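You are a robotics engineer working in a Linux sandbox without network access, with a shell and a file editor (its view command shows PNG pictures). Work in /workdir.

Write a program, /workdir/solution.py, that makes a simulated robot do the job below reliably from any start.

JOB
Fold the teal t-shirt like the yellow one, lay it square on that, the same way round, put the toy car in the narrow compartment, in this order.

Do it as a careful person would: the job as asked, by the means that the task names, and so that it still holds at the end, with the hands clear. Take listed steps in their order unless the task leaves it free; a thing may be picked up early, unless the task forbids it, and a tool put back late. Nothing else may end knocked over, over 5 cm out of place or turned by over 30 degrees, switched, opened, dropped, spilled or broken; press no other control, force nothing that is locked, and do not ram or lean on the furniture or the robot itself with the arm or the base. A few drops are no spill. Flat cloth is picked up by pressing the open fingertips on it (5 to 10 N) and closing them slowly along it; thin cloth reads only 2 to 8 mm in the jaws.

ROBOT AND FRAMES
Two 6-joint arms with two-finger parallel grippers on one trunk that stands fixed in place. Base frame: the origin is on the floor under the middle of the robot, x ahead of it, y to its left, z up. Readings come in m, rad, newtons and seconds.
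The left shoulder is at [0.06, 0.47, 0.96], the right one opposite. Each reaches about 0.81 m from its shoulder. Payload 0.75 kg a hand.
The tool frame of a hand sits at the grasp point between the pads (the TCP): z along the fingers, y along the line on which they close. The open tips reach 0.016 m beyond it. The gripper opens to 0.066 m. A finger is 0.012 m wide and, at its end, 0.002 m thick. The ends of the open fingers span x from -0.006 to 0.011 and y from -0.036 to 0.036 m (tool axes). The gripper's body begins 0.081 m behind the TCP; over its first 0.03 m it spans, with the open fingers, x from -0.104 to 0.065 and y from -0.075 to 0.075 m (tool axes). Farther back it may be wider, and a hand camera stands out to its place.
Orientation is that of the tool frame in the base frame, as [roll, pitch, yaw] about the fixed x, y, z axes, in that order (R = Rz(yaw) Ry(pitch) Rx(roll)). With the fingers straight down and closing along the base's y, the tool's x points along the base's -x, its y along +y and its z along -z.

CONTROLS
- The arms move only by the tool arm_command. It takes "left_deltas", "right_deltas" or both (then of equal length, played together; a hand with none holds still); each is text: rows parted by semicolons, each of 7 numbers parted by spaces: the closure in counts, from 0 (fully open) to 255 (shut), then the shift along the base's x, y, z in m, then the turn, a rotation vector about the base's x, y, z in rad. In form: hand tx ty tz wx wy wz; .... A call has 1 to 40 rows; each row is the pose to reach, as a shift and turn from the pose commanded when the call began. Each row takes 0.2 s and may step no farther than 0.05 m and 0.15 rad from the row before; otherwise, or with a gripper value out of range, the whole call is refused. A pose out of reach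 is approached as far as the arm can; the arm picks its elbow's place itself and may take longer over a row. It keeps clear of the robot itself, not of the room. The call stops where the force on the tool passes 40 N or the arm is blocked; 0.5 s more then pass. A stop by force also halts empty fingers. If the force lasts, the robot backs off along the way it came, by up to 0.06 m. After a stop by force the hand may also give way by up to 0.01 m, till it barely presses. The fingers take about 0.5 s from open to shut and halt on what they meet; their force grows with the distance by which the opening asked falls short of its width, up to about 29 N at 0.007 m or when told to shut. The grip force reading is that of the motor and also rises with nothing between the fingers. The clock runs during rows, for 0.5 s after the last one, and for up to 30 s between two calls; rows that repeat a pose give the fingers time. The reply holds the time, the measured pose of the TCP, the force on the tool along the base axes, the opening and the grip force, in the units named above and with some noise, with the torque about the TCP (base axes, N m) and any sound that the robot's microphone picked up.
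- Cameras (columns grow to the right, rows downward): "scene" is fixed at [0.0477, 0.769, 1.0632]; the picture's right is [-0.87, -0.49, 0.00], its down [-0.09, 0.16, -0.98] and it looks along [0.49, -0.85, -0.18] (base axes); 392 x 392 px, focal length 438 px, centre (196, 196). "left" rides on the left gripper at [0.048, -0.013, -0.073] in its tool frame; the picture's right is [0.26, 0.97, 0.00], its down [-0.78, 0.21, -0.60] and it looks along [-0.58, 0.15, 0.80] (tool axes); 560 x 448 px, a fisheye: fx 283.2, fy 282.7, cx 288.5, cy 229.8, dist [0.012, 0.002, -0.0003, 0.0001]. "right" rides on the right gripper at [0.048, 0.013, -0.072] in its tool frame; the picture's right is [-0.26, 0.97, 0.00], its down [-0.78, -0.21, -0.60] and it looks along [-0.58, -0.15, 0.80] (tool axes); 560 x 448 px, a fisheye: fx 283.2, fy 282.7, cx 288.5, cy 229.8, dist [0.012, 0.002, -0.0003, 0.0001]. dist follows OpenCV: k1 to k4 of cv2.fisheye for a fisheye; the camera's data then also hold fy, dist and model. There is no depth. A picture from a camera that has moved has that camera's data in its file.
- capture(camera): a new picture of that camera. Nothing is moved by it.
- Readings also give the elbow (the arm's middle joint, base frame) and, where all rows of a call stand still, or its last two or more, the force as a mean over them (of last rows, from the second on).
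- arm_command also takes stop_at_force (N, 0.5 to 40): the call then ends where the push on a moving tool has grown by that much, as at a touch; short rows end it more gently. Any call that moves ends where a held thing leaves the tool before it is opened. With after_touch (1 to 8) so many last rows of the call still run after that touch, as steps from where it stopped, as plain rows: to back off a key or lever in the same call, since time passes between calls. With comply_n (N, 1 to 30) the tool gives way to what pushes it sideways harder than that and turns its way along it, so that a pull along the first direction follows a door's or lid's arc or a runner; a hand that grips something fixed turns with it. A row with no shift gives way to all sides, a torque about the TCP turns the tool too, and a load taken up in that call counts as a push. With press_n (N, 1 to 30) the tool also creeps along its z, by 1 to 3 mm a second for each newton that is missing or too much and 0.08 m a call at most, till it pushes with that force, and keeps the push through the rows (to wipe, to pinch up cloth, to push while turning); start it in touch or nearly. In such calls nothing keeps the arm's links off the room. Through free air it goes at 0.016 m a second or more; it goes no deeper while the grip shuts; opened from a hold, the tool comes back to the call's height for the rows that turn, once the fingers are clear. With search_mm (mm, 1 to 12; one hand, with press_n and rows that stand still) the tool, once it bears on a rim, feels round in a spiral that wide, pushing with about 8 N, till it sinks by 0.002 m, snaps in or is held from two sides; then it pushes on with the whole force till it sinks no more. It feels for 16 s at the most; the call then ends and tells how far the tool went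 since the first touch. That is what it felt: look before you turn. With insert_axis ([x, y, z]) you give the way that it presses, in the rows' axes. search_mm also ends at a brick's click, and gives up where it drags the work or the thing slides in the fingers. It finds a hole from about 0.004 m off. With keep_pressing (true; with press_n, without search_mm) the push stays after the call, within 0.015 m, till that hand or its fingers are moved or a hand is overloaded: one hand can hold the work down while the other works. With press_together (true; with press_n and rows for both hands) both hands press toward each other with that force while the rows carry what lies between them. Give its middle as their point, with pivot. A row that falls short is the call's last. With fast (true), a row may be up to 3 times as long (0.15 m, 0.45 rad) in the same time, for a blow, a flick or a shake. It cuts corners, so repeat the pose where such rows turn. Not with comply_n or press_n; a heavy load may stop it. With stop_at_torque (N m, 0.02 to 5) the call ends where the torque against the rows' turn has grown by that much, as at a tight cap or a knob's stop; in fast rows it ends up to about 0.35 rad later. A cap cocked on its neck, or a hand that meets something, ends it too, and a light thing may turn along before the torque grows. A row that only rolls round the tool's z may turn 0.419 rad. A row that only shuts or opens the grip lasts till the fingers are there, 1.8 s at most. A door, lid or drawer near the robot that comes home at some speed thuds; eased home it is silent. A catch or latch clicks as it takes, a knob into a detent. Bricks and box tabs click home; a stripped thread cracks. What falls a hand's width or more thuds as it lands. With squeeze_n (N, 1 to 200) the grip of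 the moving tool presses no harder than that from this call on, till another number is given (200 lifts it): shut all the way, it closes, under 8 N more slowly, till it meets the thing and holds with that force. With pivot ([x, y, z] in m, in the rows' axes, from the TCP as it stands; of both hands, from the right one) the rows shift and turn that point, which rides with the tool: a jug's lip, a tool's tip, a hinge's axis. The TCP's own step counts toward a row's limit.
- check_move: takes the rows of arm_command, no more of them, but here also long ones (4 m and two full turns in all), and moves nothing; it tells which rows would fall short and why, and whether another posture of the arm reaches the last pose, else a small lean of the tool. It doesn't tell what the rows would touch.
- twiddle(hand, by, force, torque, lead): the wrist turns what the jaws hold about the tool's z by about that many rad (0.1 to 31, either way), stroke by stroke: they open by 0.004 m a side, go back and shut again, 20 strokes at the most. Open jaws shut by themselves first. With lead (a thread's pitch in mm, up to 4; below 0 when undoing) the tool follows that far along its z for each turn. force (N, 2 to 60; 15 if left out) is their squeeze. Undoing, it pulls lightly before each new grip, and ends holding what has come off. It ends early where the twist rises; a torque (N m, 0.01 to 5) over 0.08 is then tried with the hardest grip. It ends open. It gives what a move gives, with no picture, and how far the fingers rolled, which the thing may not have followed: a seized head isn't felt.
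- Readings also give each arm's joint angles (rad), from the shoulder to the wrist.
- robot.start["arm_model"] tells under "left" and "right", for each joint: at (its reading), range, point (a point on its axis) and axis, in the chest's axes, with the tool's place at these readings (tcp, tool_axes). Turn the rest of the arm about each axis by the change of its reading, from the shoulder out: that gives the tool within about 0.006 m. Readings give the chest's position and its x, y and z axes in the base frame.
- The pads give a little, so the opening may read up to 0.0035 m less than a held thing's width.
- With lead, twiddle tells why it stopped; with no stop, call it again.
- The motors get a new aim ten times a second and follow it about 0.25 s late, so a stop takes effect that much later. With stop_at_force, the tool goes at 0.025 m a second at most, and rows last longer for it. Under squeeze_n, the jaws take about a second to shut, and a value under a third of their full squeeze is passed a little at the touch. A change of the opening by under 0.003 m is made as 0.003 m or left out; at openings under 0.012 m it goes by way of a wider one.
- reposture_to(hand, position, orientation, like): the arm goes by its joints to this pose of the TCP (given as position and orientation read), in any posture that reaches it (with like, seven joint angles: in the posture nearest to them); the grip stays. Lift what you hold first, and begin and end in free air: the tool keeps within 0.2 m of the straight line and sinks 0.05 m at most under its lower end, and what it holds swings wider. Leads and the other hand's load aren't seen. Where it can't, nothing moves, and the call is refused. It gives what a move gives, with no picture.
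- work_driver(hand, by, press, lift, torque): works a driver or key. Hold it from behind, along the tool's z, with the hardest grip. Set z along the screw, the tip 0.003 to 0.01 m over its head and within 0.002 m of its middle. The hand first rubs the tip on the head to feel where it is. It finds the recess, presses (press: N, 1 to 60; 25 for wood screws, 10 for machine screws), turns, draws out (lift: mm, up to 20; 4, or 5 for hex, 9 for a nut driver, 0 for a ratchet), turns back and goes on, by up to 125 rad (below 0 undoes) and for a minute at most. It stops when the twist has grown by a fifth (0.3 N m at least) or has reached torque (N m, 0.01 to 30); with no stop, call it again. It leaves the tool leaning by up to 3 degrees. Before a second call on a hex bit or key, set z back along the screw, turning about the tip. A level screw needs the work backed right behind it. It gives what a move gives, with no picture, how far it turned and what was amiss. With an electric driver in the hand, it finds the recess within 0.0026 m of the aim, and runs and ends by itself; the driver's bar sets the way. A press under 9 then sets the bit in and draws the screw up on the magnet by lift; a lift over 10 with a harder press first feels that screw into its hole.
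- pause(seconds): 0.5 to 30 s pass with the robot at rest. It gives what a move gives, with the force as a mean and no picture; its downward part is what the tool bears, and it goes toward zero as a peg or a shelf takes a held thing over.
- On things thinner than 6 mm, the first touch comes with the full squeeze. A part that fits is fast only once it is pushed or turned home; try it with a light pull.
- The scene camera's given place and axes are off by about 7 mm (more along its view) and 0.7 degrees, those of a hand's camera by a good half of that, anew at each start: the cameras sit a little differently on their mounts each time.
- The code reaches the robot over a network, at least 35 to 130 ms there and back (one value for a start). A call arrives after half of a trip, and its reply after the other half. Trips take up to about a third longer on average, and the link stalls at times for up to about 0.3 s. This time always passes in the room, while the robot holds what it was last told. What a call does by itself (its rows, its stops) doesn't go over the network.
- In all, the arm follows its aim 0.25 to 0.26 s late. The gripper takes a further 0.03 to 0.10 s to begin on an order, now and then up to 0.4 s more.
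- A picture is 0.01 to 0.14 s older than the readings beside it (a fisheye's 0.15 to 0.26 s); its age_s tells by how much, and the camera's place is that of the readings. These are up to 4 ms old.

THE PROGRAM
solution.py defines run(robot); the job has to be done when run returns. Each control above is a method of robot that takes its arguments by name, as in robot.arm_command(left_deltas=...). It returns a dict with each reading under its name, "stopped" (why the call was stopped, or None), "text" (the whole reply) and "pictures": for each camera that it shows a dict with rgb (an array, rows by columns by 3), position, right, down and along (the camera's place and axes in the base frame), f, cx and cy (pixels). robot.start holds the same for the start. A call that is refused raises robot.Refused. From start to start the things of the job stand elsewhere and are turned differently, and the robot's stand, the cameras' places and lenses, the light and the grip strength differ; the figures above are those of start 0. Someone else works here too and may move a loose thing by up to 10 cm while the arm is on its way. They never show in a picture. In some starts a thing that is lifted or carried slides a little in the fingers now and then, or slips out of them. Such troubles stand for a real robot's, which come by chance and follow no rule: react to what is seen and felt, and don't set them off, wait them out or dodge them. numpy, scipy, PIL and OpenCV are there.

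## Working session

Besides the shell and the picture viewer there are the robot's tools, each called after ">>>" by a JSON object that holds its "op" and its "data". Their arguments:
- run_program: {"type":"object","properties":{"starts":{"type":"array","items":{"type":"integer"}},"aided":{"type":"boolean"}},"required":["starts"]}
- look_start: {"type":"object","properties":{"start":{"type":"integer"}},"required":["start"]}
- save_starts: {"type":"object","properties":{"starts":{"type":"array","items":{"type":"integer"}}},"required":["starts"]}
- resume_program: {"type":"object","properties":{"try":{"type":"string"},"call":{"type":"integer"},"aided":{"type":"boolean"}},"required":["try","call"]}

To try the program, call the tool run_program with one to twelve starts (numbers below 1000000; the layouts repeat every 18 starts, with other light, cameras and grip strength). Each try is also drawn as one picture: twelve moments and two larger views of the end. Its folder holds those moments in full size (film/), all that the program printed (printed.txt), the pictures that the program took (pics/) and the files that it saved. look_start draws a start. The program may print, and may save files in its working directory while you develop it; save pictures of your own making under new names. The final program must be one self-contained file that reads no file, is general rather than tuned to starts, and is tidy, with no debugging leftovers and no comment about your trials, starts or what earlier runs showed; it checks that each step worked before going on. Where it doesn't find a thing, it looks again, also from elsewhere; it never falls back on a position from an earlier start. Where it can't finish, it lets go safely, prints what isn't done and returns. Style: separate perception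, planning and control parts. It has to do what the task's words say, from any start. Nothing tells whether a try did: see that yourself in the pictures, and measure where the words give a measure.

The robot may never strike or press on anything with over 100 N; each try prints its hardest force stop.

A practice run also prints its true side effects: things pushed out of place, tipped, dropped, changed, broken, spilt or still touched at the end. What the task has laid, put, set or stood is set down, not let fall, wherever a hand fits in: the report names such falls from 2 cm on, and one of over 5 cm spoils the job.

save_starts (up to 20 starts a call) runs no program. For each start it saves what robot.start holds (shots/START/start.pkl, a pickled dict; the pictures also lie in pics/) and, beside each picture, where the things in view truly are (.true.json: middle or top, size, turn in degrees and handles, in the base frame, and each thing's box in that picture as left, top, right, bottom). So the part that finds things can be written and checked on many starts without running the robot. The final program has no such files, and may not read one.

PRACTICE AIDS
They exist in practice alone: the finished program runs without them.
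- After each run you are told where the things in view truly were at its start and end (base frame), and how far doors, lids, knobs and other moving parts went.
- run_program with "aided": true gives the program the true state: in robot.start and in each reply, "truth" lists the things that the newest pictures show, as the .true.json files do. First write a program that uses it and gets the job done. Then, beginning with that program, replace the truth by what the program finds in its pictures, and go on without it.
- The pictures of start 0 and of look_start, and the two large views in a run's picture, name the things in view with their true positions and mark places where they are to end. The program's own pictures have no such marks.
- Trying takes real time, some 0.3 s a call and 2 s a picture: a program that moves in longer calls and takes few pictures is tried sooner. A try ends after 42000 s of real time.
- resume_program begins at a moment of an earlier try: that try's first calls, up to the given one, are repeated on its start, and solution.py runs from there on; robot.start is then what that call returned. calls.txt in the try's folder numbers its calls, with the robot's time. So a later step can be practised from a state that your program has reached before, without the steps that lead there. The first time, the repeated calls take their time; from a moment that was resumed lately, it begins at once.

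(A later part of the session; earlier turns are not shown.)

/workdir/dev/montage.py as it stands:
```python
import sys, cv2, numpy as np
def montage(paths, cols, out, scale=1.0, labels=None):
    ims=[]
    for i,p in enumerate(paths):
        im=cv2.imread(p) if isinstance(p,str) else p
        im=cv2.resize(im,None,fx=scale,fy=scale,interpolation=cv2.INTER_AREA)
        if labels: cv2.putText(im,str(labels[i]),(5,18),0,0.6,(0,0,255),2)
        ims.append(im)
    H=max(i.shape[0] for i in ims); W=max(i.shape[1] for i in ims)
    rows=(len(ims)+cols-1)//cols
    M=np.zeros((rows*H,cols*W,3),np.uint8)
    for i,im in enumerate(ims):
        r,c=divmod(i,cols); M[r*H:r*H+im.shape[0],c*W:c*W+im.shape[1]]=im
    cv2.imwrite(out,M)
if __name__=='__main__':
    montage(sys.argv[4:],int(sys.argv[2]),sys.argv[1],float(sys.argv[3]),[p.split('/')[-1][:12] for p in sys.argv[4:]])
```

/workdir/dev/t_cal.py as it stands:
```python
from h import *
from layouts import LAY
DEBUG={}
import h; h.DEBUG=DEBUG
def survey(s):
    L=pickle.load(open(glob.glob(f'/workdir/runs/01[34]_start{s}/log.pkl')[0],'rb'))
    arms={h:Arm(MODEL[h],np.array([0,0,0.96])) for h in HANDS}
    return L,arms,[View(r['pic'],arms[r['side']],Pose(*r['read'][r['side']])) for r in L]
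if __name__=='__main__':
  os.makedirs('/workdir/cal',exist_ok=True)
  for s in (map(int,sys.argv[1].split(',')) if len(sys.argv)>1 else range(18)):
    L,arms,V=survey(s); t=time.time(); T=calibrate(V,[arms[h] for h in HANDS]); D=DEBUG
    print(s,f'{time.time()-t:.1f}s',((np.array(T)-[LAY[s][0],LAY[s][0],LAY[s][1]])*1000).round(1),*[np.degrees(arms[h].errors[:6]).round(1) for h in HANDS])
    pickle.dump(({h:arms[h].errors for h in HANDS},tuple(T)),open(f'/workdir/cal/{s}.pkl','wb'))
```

```bash
cd /workdir; cat dev/h.py; echo ------; cat dev/steps.py
```

```text
import sys,os,glob,pickle,time
sys.path.insert(0,'/workdir/dev')
for _f in sorted(glob.glob(os.environ.get('SRC','/workdir/src')+'/*.py')): exec(compile(open(_f).read(),_f,'exec'),globals())
np.set_printoptions(suppress=True,linewidth=200,precision=4)
from montage import montage
d=np.radians
MODEL=pickle.load(open('/workdir/shots/0/start.pkl','rb'))['arm_model']
T0=time.time(); STATES={}; SHOTS=[]
def log(*a):
    with open('log.txt','a') as f: print(*a,file=f)
def key(reply): return (round(reply['time_s'],1),)+tuple(np.round(reply['left_position'],2))+tuple(np.round(reply['right_position'],2))
def trace(b,paths):
    o=b.reply
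    for h in paths:
        P=b.pose(h)
        log(f"  t={o['time_s']:.1f} ({time.time()-T0:.0f}s) {h} tip={P.tip.round(4)} e={((P.tip-b.aim[h].tip)*1000).round(1)} eR={np.degrees(rotvec(P.R@b.aim[h].R.T)).round(1)} w={b.width[h]} gf={b.grip_force[h]} F={o[h+'_wrist_force']}",(o['stopped'] or '')[:90], 'SHORT '+o['text'][o['text'].find('short')-60:][:200] if 'short' in o['text'] else '')
    STATES[o['time_s']]=dict(sent=dict(b.sent),aim=dict(b.aim),lag=dict(b.lag),opening=dict(b.opening),read=dict(b.read))
    pickle.dump({t:{k:{h:tuple(v) if isinstance(v,tuple) else v for h,v in x.items()} for k,x in s.items()} for t,s in STATES.items()},open('states.pkl','wb'))
def startno(): return int(os.getcwd().split('start')[-1])
def body(robot,cal=True):
    b=Body(robot,robot.start.get('arm_model') or MODEL); s=startno()
    if cal:
        f=f'/workdir/cal/{s}.pkl'
        X=pickle.load(open(f if os.path.exists(f) else f'/workdir/runs/004_start{s}/cal.pkl','rb'))[0]
        for h in HANDS: b.arms[h].errors=X[h]; b.restart(h)
    t=robot.start['time_s']
    if t>0:
        for f in sorted(glob.glob(f'/workdir/runs/*_start{s}/states.pkl'))[::-1]:
            S=pickle.load(open(f,'rb')); ts=[x for x in S if x<=t+0.15]
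            if ts and t-max(ts)<4 and all(dist(S[max(ts)]['read'][h][0],b.read[h].tip)<0.003 for h in HANDS):
                x=S[max(ts)]; b.lag=x['lag']; b.opening=x['opening']; b.sent={h:Pose(*x['sent'][h]) for h in HANDS}; b.aim={h:Pose(*x['aim'][h]) for h in HANDS}; log('state from',f,max(ts)); break
        for h in HANDS: b.holding[h]=b.opening[h]==SHUT and b.width[h]>0.001
    return b
def shot(b,h,settle=True):
    if settle and h!='scene': b.take(b.robot.pause(seconds=0.5))
    o=b.robot.capture(camera=h); pic=o['pictures'][h]
    rec=dict(side=h,pic=pic,truth=o.get('truth'),read={k:tuple(v) for k,v in b.read.items()},w=dict(b.width),errors=b.arms[h].errors.copy() if h in HANDS else None)
    SHOTS.append(rec); pickle.dump(SHOTS,open('log.pkl','wb'))
    for t in o.get('truth') or []:
        if t['name'].startswith('teal'): log('  shot',len(SHOTS)-1,h,'truth',t.get('own_corners'),t.get('neck'),t.get('lies_open'),t.get('top_z'))
    return rec
def teal(rec):
    for t in rec['truth'] or []:
        if t['name'].startswith('teal'): return t
def fit(b,h,tip,yaw,free=True):
    a=b.arms[h]; tip=np.array(tip,float); best=None
    for lean in d(np.arange(0,50 if tip[2]<0.85 else 90,2.5)):
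        P=Pose(tip,tool_axes(yaw,lean,a.bearing(tip) if free else yaw)); m=a.margin(P)
        if m>0.15: return P
        if best is None or m>best[0]: best=(m,P)
    log('LOW margin',h,tip,best[0]); return best[1]
def pinch(b,h,xy,yaw,opening=0.035,force=8,rows=6,lift=0.03,R=None,z=0):
    a=b.arms[h]
    if R is None:
        best=None
        for lean in d(np.arange(0,50,2.5)):
            s=1 if np.cos(yaw-a.bearing(xy))>0 else -1
            R=tool_axes(yaw,s*lean); m=min(a.margin(Pose(above(xy,k),R)) for k in (-0.01,0.06))
            if best is None or m>best[0]: best=(m,R)
            if m>0.15: break
        R=best[1]
    b.travel(opening=opening,**{h:Pose(above(xy,0.07+z),R)})
    b.move(step=0.02,**{h:Pose(above(xy,0.022+z),R)})
    e=b.pose(h).tip-b.aim[h].tip; e[2]=0
    depth=force*a.radius(xy)**2/310
    b.move(step=0.008,**{h:Pose(above(xy,z-depth)-e,R)})
    b.set_opening([h],SHUT,rows)
    if lift: b.move(step=0.015,**{h:Pose(above(xy,lift+z),R)})
    b.holding[h]=b.width[h]>EMPTY_WIDTH
    log('PINCH',h,xy,b.width[h],b.grip_force[h]); return b.holding[h]
def cam_of(rec):
    c=Camera(rec['pic'])
    if rec['side'] in HANDS:
        a=Arm(MODEL[rec['side']],np.array([0,0,0.96])); a.errors=rec['errors']; r=Pose(*rec['read'][rec['side']]); t=a.true_pose(r); M=t.R@r.R.T
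        c.p=t.tip+M@(c.p+c.R@a.errors[15:18]-r.tip); c.R=M@c.R@rot(a.errors[12:15])
    return c
def sync(b):
    for h,s in zip(HANDS,(1,-1)):
        P=Pose(np.array([0.36,0.3*s,1.08]),tool_axes(0))
        b.take(b.robot.reposture_to(hand=h,position=tcp(P).tolist(),orientation=Rotation.from_matrix(P.R).as_euler('xyz').tolist()))
        b.sent[h]=P; b.aim[h]=b.pose(h)
def look(b,*pts,h='left',yaw=0):
    for p in pts:
        b.travel(opening=0.066,**{h:fit(b,h,p,d(yaw))}); r=shot(b,h)
    return r
PARK=Pose(np.array([0.3,-0.25,1.0]),tool_axes(d(30)))
def slide(b,h,p,q,yaw,turn,force=6,opening=0.066,z=0.003):
    a=b.arms[h]; p=np.array(p,float); q=np.array(q,float)
    b.travel(opening=opening,**{h:Pose(above(p,0.06),tool_axes(yaw))})
    dep=lambda x: z-force*a.radius(x)**2/310
    b.move(step=0.012,**{h:Pose(above(p,dep(p)),tool_axes(yaw))})
    b.move(step=0.02,turn=0.08,**{h:Pose(above(q,dep(q)),tool_axes(yaw+turn))})
    b.move(**{h:Pose(above(q,0.07),tool_axes(yaw+turn))})
def release(b,hands,opening=0.03,up=0.08):
    b.set_opening(hands,opening); b.move(**{h:Pose(b.aim[h].tip+UP*up,b.aim[h].R) for h in hands})
def pinch_R(b,h,xy,yaw):
    a=b.arms[h]; best=None
    for lean in d(np.arange(0,50,2.5)):
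        s=1 if np.cos(yaw-a.bearing(xy))>0 else -1
        R=tool_axes(yaw,s*lean); m=min(a.margin(Pose(above(xy,k),R)) for k in (-0.01,0.06))
        if best is None or m>best[0]: best=(m,R)
        if m>0.15: break
    if best[0]<0.05: log('LOW pinch',h,xy,best[0])
    return best[1]
def pinch2(b,opening=0.03,force=7,rows=5,lift=0.02,**T):
    """T: hand -> (xy,yaw) or (xy,R)"""
    R={h:pinch_R(b,h,*T[h]) if np.ndim(T[h][1])==0 else T[h][1] for h in T}; P=lambda z,e=None:{h:Pose(above(T[h][0],z[h] if isinstance(z,dict) else z)-(e[h] if e else 0),R[h]) for h in T}
    b.travel(opening=opening,**P(0.075)); b.move(step=0.02,**P(0.025))
    e={h:b.pose(h).tip-b.aim[h].tip for h in T}
    for h in T: e[h][:2]+=along(b.arms[h].bearing(T[h][0]))*0.02*max(b.arms[h].radius(T[h][0])-0.4,0)
    b.move(step=0.009,**P({h:0.002-force*b.arms[h].radius(T[h][0])**2/310 for h in T},e))
    b.set_opening(list(T),SHUT,rows)
    at={h:b.pose(h).tip for h in T}
    if lift: b.move(step=0.015,**P(lift))
    for h in T: b.holding[h]=b.width[h]>EMPTY_WIDTH; log('PINCH',h,T[h][0],'at',at[h],b.width[h],b.grip_force[h])
DEBUG={}
def view(b,h,settle=True):
    r=shot(b,h,settle); v=View(r['pic'],b.arms[h],b.read[h]); v.truth=r['truth']; return v
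def view_of(r):
    a=Arm(MODEL[r['side']],np.array([0,0,0.96])); a.errors=r['errors']; return View(r['pic'],a,Pose(*r['read'][r['side']]))
SURVEY=[((0.36,0.30,1.12),0,0,0),((0.44,0.42,1.05),60,0,0),((0.42,0.38,1.0),20,25,-90),((0.40,0.25,1.0),-20,25,90),((0.34,0.2,0.92),-10,0,0),((0.42,0.26,1.10),-80,0,0),((0.56,0.25,1.08),-150,22,-25),((0.52,0.22,1.05),-30,15,-25)]
class W: pass
def setup(robot):
    """body + world; surveys at time 0, else loads the world of an earlier run of this start"""
    s=startno(); f=f'/workdir/cal/{s}.pkl'; g=f'/workdir/cal/w{s}.pkl'; w=W()
    if robot.start['time_s']==0:
        b=body(robot,os.path.exists(g)); sync(b)
        if not os.path.exists(g):
            V=[]
            for p,yaw,lean,to in SURVEY:
                b.travel(**{h:Pose(np.array(p)*[1,k,1],tool_axes(d(yaw*k),d(lean),d(to*k))) for h,k in zip(HANDS,(1,-1))})
                V+=[view(b,'left'),view(b,'right',False)]
            sent=dict(b.sent); T=calibrate(V,[b.arms[h] for h in HANDS])
            for h in HANDS: b.aim[h]=b.pose(h)
            pile=find_pile(V); box=find_box(V,pile)
            X=dict(table=T,pile=pile,box=box,comp=find_compartment(V,box),car=find_car(V),lid=find_lid(V,box))
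            pickle.dump(({h:b.arms[h].errors for h in HANDS},tuple(T)),open(f,'wb')); pickle.dump({k:v and tuple(v) for k,v in X.items()},open(g,'wb'))
            os.rename('log.pkl','survey.pkl'); SHOTS.clear()
    else: b=body(robot)
    for k,v in pickle.load(open(g,'rb')).items(): setattr(w,k,v and (Table if k=='table' else Block)(*v))
    c=w.box.corners(); w.x0=w.table.near; w.y0=max(-0.05,c[:,1].max()+0.04 if c[np.argmax(c[:,1]),0]<w.x0+0.38 else -1)
    log('NOTE world',w.table,w.y0)
    return b,w
def runno(): return int(os.path.basename(os.getcwd())[:3])
def see(b,target,yaws=(-25,20),height=0.45,h='left'):
    V=[]
    for y in yaws:
        b.travel(opening=0.066,**{h:viewing(b.arms[h],np.array(target)+perp(along(0))*y*0.002,height,d(y))}); V.append(view(b,h))
    return V
def press_depth(b,h,xy,force): return force*b.arms[h].radius(xy)**2/310
def pinchp(b,opening=0.03,force=7,rows=5,lift=0.02,**P):
    """P: hand -> Pose on the cloth"""
    up=lambda z,e=None:{h:Pose(P[h].tip+UP*(z[h] if isinstance(z,dict) else z)-(e[h] if e else 0),P[h].R) for h in P}
    b.travel(opening=opening,**up(0.075)); b.move(step=0.02,**up(0.025))
    e={h:b.pose(h).tip-b.aim[h].tip for h in P}
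    for h in P: e[h][:2]+=along(b.arms[h].bearing(P[h].tip))*0.02*max(b.arms[h].radius(P[h].tip)-0.4,0)
    b.move(step=0.009,**up({h:0.002-press_depth(b,h,P[h].tip,force) for h in P},e))
    b.set_opening(list(P),SHUT,rows)
    at={h:b.pose(h).tip for h in P}
    if lift: b.move(step=0.015,**up(lift))
    for h in P: b.holding[h]=b.width[h]>EMPTY_WIDTH; log('PINCH',h,P[h].tip,'at',at[h],b.width[h],b.grip_force[h])
    return all(b.holding[h] for h in P)
def wait(b,s): b.take(b.robot.pause(seconds=s)); b.check_holds()
def mark(b,name): log('NOTE MARK',name,'t=',b.reply['time_s'],f'real {time.time()-T0:.0f}')
------
from h import *
def hang_xy(w): return np.array([w.x0+0.14,min(w.y0+0.17,0.18)])
def side_view(b,w,a,zc=0.93):
    xy=hang_xy(w); y=b.arms['right'].bearing(xy)+d(a)
    return Pose(np.append(xy+[0,-0.03]-along(y)*0.18,zc+0.04),tool_axes(y,d(65)))
def first_pinch(b,w):
    L=b.arms['left']
    V=see(b,(w.x0+0.17,w.table.left-0.15)); o=shirt_outline(V)
    cs=[c for c in outline_corners(o) if c.sharpness>d(60)]; c=min(cs,key=lambda c:L.radius(c.place))
    log('NOTE corner',c)
    p=c.place+0.012*c.inward; yaw=heading(c.inward)
    yaw=min((yaw,wrap(yaw+np.pi)),key=lambda y:abs(wrap(y-L.bearing(p))))
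    b.travel(opening=0.066,right=side_view(b,w,45))
    return pinchp(b,lift=0,left=pinching(L,p,yaw))
def hang(b,w,zc=0.93):
    L,R=b.arms['left'],b.arms['right']; xy=hang_xy(w)
    top=reaching(L,np.append(xy,zc+0.41),L.bearing(xy),least=d(60))
    mid=reaching(L,np.append((b.aim['left'].tip[:2]+xy)/2,1.1),L.bearing(xy),least=d(30))
    b.move(step=0.04,left=[Pose(b.aim['left'].tip+UP*0.04,b.aim['left'].R),mid,top]); wait(b,1.0); V=[view(b,'right',False)]
    A,B=side_view(b,w,45),side_view(b,w,-40); M=side_view(b,w,0); M=Pose(M.tip,tool_axes(R.bearing(xy),d(42)))
    qs=[R.inverse(p) for p in (b.aim['right'],B)]; log('NOTE q',np.degrees(qs).round())
    b.move(step=0.04,turn=0.13,right=[M,B]); V.append(view(b,'right'))
    top=b.pose('left').tip; E=hanging_ends(V,top); e=max(E,key=lambda e:dist(e,top))-UP*0.004; log('NOTE ends',np.round(E,3).tolist(),'holder',top)
    G=tool_axes(R.bearing(xy)-d(35),d(78))
    b.move(step=0.03,opening=0.055,right=[Pose(e-0.06*G[:,2],G),Pose(e-0.02*G[:,2],G),Pose(e+0.008*G[:,2],G)])
    b.set_opening(['right'],SHUT,2); view(b,'right',False)
    span=dist(b.pose('left').tip,e); b.holding['right']=b.width['right']>EMPTY_WIDTH
    log('PINCH air',b.width['right'],'span',span); return span
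def both(b,legs,yaws,step=0.028):
    P={h:[reaching(b.arms[h],above(l[k][:2],l[k][2]),(l[k][3] if len(l[k])>3 else yaws[k])) for l in legs] for k,h in enumerate(HANDS)}
    log('NOTE margins',{h:[round(b.arms[h].margin(p),2) for p in P[h]] for h in P}); b.move(step=step,**P)
def diagonal_lay(b,w,span,drop=0.285):
    g=span-0.02; x0,y0=w.x0,w.y0+0.05*(w.y0<0); xe=np.clip(x0+0.015,0.27,0.35); yaws=(d(-45),d(60))
    leg=lambda x,h:((x,y0+g,h),(x,y0,h))
    both(b,[((x0+0.17,y0+0.33,0.5),(x0+0.17,y0+0.03,0.26)),leg(xe+0.23,drop+0.05),leg(xe+0.275,drop+0.02),leg(xe+0.195,drop-0.07),leg(xe+0.035,0.06),leg(xe,0.02)],yaws)
def side_hold(b,w,tilt=0):
    L=b.arms['left']; V=see(b,(w.x0+0.15,w.y0+0.2),(-25,)); o=shirt_outline(V); H=b.pose('right').tip[:2]
    cs=[c for c in outline_corners(o) if c.sharpness>d(55)]; c=max(cs,key=lambda c:c.place[0]-0.3*c.place[1]); p=c.place+0.012*c.inward
    log('NOTE B',c,dist(p,H)); yaw=wrap(heading(c.inward)+np.pi)
    if not pinchp(b,lift=0,left=pinching(L,p,yaw)): return
    w.yawB=yaw+np.pi/2+d(20)-heading(p-H); return True
def yaw_of(P): return heading(-perp(P.R[:2,1]))
def curtain_fold(b,w,tilt=0):
    xf=max(w.x0+0.005,0.26); y0=w.y0+0.012; y1=y0+0.258; xa=xf+0.083+0.231; w.xf=xf
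    l,r=b.pose('left').tip,b.pose('right').tip; yl=yaw_of(b.aim['left']); yaws=(yl+d(110)-heading(l-r),d(65)); sh=0.025
    leg=lambda x,h,dx=0.0,k=1:((x,y1+sh*k,h+0.095),(x-dx,y0+sh*k,h))
    both(b,[((l[0]-0.02,l[1]+0.02,0.06,yl),(r[0]+0.01,r[1],0.05)),((xf+0.25,y1-0.02,0.33,(yl+yaws[0])/2),(xf+0.12,y0+sh,0.24)),leg(xa-0.02,0.39,0.06),leg(xa+0.04,0.38,0.07)],yaws,0.035)
    both(b,[leg(xa-0.04,0.305,0.02),leg(xa-0.12,0.225,0,0.7),((xf+0.03,y1,0.18),(xf+0.03,y0,0.085)),((xf-0.027,y1,0.14),(xf-0.015,y0,0.04)),
        ((xf+0.03,y1,0.10),(xf+0.01,y0,0.034)),((xf+0.095,y1,0.05),(xf+0.03,y0,0.025)),((xf+0.132,y1,0.018),(xf+0.04,y0,0.014))],yaws)
    release(b,list(HANDS),0.025)
def pinch_retry(b,plan,tries=3,**kw):
    """plan(k) -> {hand: Pose}"""
    for k in range(tries):
        P={h:p for h,p in plan(k).items() if not b.holding[h]}
        if pinchp(b,lift=0,**P,**kw): return
        release(b,[h for h in P if not b.holding[h]],0.03,0.04)
    raise Failure('pinch')
def second_fold(b,w):
    L,R=b.arms['left'],b.arms['right']; b.travel(right=PARK)
    V=see(b,(w.x0+0.11,w.y0+0.18)); o=shirt_outline(V); lie=fit_pattern(o,OPEN_SIDE); th=lie.angle; log('NOTE lie',lie)
    q=lie.pattern(o); edge=[q[abs(q[:,1]-k)<0.004,0].min() for k in (0.03,0.1,0.2,0.3)]; log('NOTE edge',np.round(edge,3))
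    cr,cl=corner_near(o,lie.table(HEM_CORNER)),corner_near(o,lie.table(SLEEVE_TIP)); log('NOTE corners',cr,cl)
    pr=lambda k:cr.place+(0.016+0.005*k)*cr.inward; pl=lambda k:cl.place+(0.012+0.005*k)*cl.inward
    yl=wrap(heading(cl.inward)+np.pi); yr=heading(cr.inward)-np.pi/2
    pinch_retry(b,lambda k:dict(left=pinching(L,pl(k),yl),right=pinching(R,pr(k),yr)),opening=0.024)
    sr,sl=lie.pattern(b.pose('right').tip),lie.pattern(b.pose('left').tip); f=0.083
    def leg(k,hl,hr): return (tuple(lie.table((f+(sl[0]-f)*k,sl[1])))+(hl,),tuple(lie.table((f+(sr[0]-f)*k,sr[1])))+(hr,))
    both(b,[leg(0.97,0.025,0.014),leg(0.6,0.065,0.026),leg(0,0.08,0.034),leg(-0.6,0.06,0.028),leg(-0.97,0.022,0.015)],(yl,yr),0.022)
    release(b,list(HANDS),0.025); b.travel(right=PARK)
def half_fold(b,w,var=0):
    L=b.arms['left']; V=see(b,(w.x0+0.09,w.y0+0.18))
    o=shirt_outline(V); k=block_around(o,0).facing(np.pi/2); log('NOTE strip',k); u=along(k.yaw); q=k.local(o)
    mid=q[abs(q[:,1])<0.01,0]; hem,n=k.centre+u*mid.min(),k.centre+u*mid.max()
    ins=(0.009,0.017)[var]; yaw=k.yaw-(np.pi,np.pi/2)[var]
    pinch_retry(b,lambda j:dict(left=pinching(L,n-(ins+0.004*j)*u,yaw)),opening=0.024); p=b.pose('left').tip[:2]
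    e=hem+ins*u; way=[(0.01,0.025),(0.15,0.06),(0.5,0.075),(0.85,0.06),(1,0.025)]
    b.move(step=0.022,left=[reaching(L,above(p+(e-p)*k,h),yaw) for k,h in way])
    release(b,['left'],0.024); see(b,(w.x0+0.07,w.y0+0.1),height=0.35)
```

```bash
cd /workdir; cat dev/tv.py | head -80; echo -----; cat dev/pick.py; echo ----; cat dev/g.sh; echo; cat dev/layouts.py | head -40; cat dev/t_col.py | head -40; ls runs | tail -30
```

```text
"""top views: python3 dev/tv.py RUN ids [x0,x1,y0,y1,res,z] [cols]"""
from h import *
from viz import grid,gpix,gridlines,bgr
def runpath(a):
    if a=='-': return sorted(glob.glob('/workdir/runs/*'))[-1]
    return sorted(glob.glob(f'/workdir/runs/{a}*'))[-1]
def topview(r,G):
    c=cam_of(r); uv=c.project(G).astype(np.float32); im=gridlines(bgr(cv2.remap(c.rgb,uv[...,0]-0.5,uv[...,1]-0.5,cv2.INTER_LINEAR)),G)
    t=teal(r)
    if t and 'own_corners' in t:
        for k,p in enumerate(t['own_corners']+[t['neck']]):
            u=gpix(G,p).astype(int); cv2.circle(im,tuple(u),2,(0,0,255),-1); cv2.putText(im,str(k),tuple(u+5),0,0.4,(0,0,255),1)
    return im
if __name__=='__main__':
    G=grid(*(eval(sys.argv[3]) if len(sys.argv)>3 and sys.argv[3]!='-' else (0.26,0.78,-0.15,0.5,0.0012,0.748))); ims=[]; lab=[]
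    for run in sys.argv[1].split(','):
        L=pickle.load(open(runpath(run)+'/log.pkl','rb'))
        for i in (range(len(L)) if sys.argv[2]=='all' else sys.argv[2].split(',')):
            raw=str(i).startswith('r'); i=int(str(i).lstrip('r')); r=L[i]
            im=bgr(r['pic']['rgb']) if raw or r['side']=='scene' else topview(r,G)
            if im.shape[0]>G.shape[0]: k=G.shape[0]/im.shape[0]; im=cv2.resize(im,None,fx=k,fy=k,interpolation=cv2.INTER_AREA)
            ims.append(im); lab.append(f'{run}:{i}')
    montage(ims,min(len(ims),int(sys.argv[4]) if len(sys.argv)>4 else 3),'/workdir/dev/t.png',1,lab)
-----
"""python3 dev/pick.py cols N  RUN_startS:id:t[cx,cy,half,z] | RUN:id:c[x0,y0,size] | RUN:id:r"""
from tv import *
N=int(sys.argv[2]); ims=[]; lab=[]; C={}
for s in sys.argv[3:]:
    run,i,k=s.split(':'); p=runpath(run)
    if p not in C: C[p]=pickle.load(open(p+'/log.pkl','rb'))
    if int(i)>=len(C[p]): continue
    r=C[p][int(i)]; a=eval(k[1:] or '0')
    if k[0]=='t': im=topview(r,grid(a[0]-a[2],a[0]+a[2],a[1]-a[2],a[1]+a[2],2*a[2]/N,a[3]))
    else:
        a=a or ([0,0,392] if r['side']=='scene' else [56,0,448]); im=cv2.resize(bgr(r['pic']['rgb'])[a[1]:a[1]+a[2],a[0]:a[0]+a[2]],(N,N),interpolation=cv2.INTER_CUBIC)
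    ims.append(im[:N,:N]); lab.append(f'{run}:{i}')
montage(ims,int(sys.argv[1]),'/workdir/dev/t.png',1,lab)
----
#!/bin/bash
for r in /workdir/runs/$1*; do echo == $(basename $r); grep -E "PINCH|stopped|SHORT|NOTE" $r/log.txt | sed 's/np.float64//g; s/array//g; s/\([0-9]\.[0-9][0-9][0-9][0-9]\)[0-9]*/\1/g' | cut -c1-${2:-200}; done

# start: (table dx, dy, box x,y,yaw, yellow x,y, car x,y,yaw)
LAY={0:(0,0,.721,-.301,-82,.754,-.296,.475,-.253,115),1:(0,0,.728,-.281,-63,.757,-.265,.458,-.415,60),2:(-.05,.05,.627,-.289,-92,.659,-.289,.421,-.144,-91),
3:(-.1,0,.611,-.28,-75,.643,-.271,.376,-.192,142),4:(0,0,.706,-.244,-77,.738,-.236,.389,-.154,9),5:(-.1,.1,.529,-.096,-106,.56,-.104,.296,-.196,-85),
6:(-.1,-.1,.558,-.356,-107,.59,-.364,.308,-.358,-95),7:(-.05,-.05,.656,-.389,-96,.689,-.392,.398,-.285,3),8:(0,0,.669,-.237,-106,.7,-.245,.412,-.225,-106),
9:(-.05,-.05,.614,-.278,-66,.643,-.263,.353,-.347,-115),10:(0,.1,.635,-.203,-82,.668,-.198,.399,-.311,84),11:(.05,-.05,.722,-.316,-116,.752,-.33,.444,-.375,-73),
12:(-.1,0,.63,-.196,-87,.663,-.193,.289,-.329,-179),13:(0,0,.708,-.233,-117,.738,-.247,.447,-.27,84),14:(-.1,0,.625,-.302,-99,.657,-.306,.348,-.358,-56),
15:(-.1,0,.613,-.245,-106,.645,-.253,.338,-.162,-149),16:(-.1,.1,.434,-.104,-90,.467,-.103,.401,-.311,64),17:(-.05,-.15,.609,-.352,-83,.641,-.347,.38,-.346,-87)}
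if __name__=='__main__':
    from h import *
    ims=[]; k=300
    px=lambda p:(int((0.65-p[1])*k),int((1.0-p[0])*k))
    def rect(im,c,yaw,sx,sy,col):
        u=along(d(yaw)); P=[np.array(c)+u*a*sx/2+perp(u)*b*sy/2 for a,b in ((1,1),(1,-1),(-1,-1),(-1,1))]; cv2.polylines(im,[np.array([px(p) for p in P])],True,col,2)
    for s,(dx,dy,bx,by,byaw,yx,yy,cx,cy,cyaw) in LAY.items():
        im=np.full((260,370,3),255,np.uint8)
        cv2.rectangle(im,px((0.335+dx,0.47+dy)),px((0.98+dx,-0.8)),(200,220,230),-1)
        rect(im,(0.865+dx,0.29+dy),2,.226,.322,(200,100,255)); rect(im,(bx,by),byaw,.216,.312,(200,100,255)); rect(im,(yx,yy),byaw,.18,.2,(0,200,200)); rect(im,(cx,cy),cyaw,.074,.041,(0,0,255))
        for p in ((.563,-.495),(.485,-.52)): cv2.circle(im,px((p[0]+dx,p[1]+dy)),6,(90,90,90),-1)
        for y in (0.47,-0.47):
            for r in (0.595,0.70): cv2.circle(im,px((0.06,y)),int(r*k),(255,0,0) if y>0 else (0,150,0),1)
        cv2.line(im,px((0.2,0)),px((1,0)),(0,0,0),1)
        ims.append(im)
    montage(ims,5,'/workdir/dev/t.png',1,list(LAY))
from t_cal import *
def calsurvey(s):
    L,arms,V=survey(s); X,T=pickle.load(open(f'/workdir/cal/{s}.pkl','rb'))
    for h in HANDS: arms[h].errors=X[h]
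    for v in V: v.place()
    return L,arms,V,Table(*T)
def truths(L):
    return {t['name']:t for r in L for t in r['truth']}
if __name__=='__main__':
    im=np.full((800,800,3),255,np.uint8); H=np.zeros((800,800)); C=np.zeros((800,800,3))
    for s in range(18):
        L,arms,V,T=calsurvey(s)
        for v in V[::1]:
            c=v.colour[~v.hidden][::7]; a=np.log(c[:,0]/c[:,1]); b=np.log(c[:,2]/c[:,1])
            u=np.clip((400+a*200).astype(int),0,799); w=np.clip((400-b*200).astype(int),0,799)
            np.add.at(H,(w,u),1); np.add.at(C,(w,u),c/c.max(1,keepdims=True))
        if s<3: print({k:(t.get('centre') or t.get('top'),t.get('size'),t.get('yaw')) for k,t in truths(L).items()})
        a=arms
        print(s,*[((a[h].true_pose(P).tip-P.tip)*1000).round(0) for h,sg in zip(HANDS,(1,-1)) for P in (Pose(np.array([0.45,0.25*sg,0.75]),tool_axes(0)),Pose(np.array([0.45,0.05*sg,0.75]),tool_axes(-1.5*sg)),Pose(np.array([0.7,0.25*sg,0.8]),tool_axes(0,0.7)))])
    k=np.clip(np.log1p(H)/5,0,1)[...,None]; im=(k*C/np.maximum(H,1)[...,None]*255)[...,::-1].astype(np.uint8).copy()
    for g in np.arange(-2,2,0.5):
        im[int(400-g*200)%800,::5]=128; im[::5,int(400+g*200)]=128; cv2.putText(im,str(g),(int(400+g*200),790),0,0.4,(255,255,255)); cv2.putText(im,str(g),(0,int(400-g*200)),0,0.4,(255,255,255))
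    cv2.imwrite('t.png',im)
023_start0
023_start11
023_start17
023_start2
023_start3
023_start5
024_start0
024_start3
025_start0
026_start3
027_start0
028_start0
029_start0
030_start0
031_start0
032_start0
033_start0
034_start0
035_start0
036_start0
037_start0
038_start0
039_start0
040_start0
041_start0
042_start0
043_start0
044_start0
045_start0
046_start0
```

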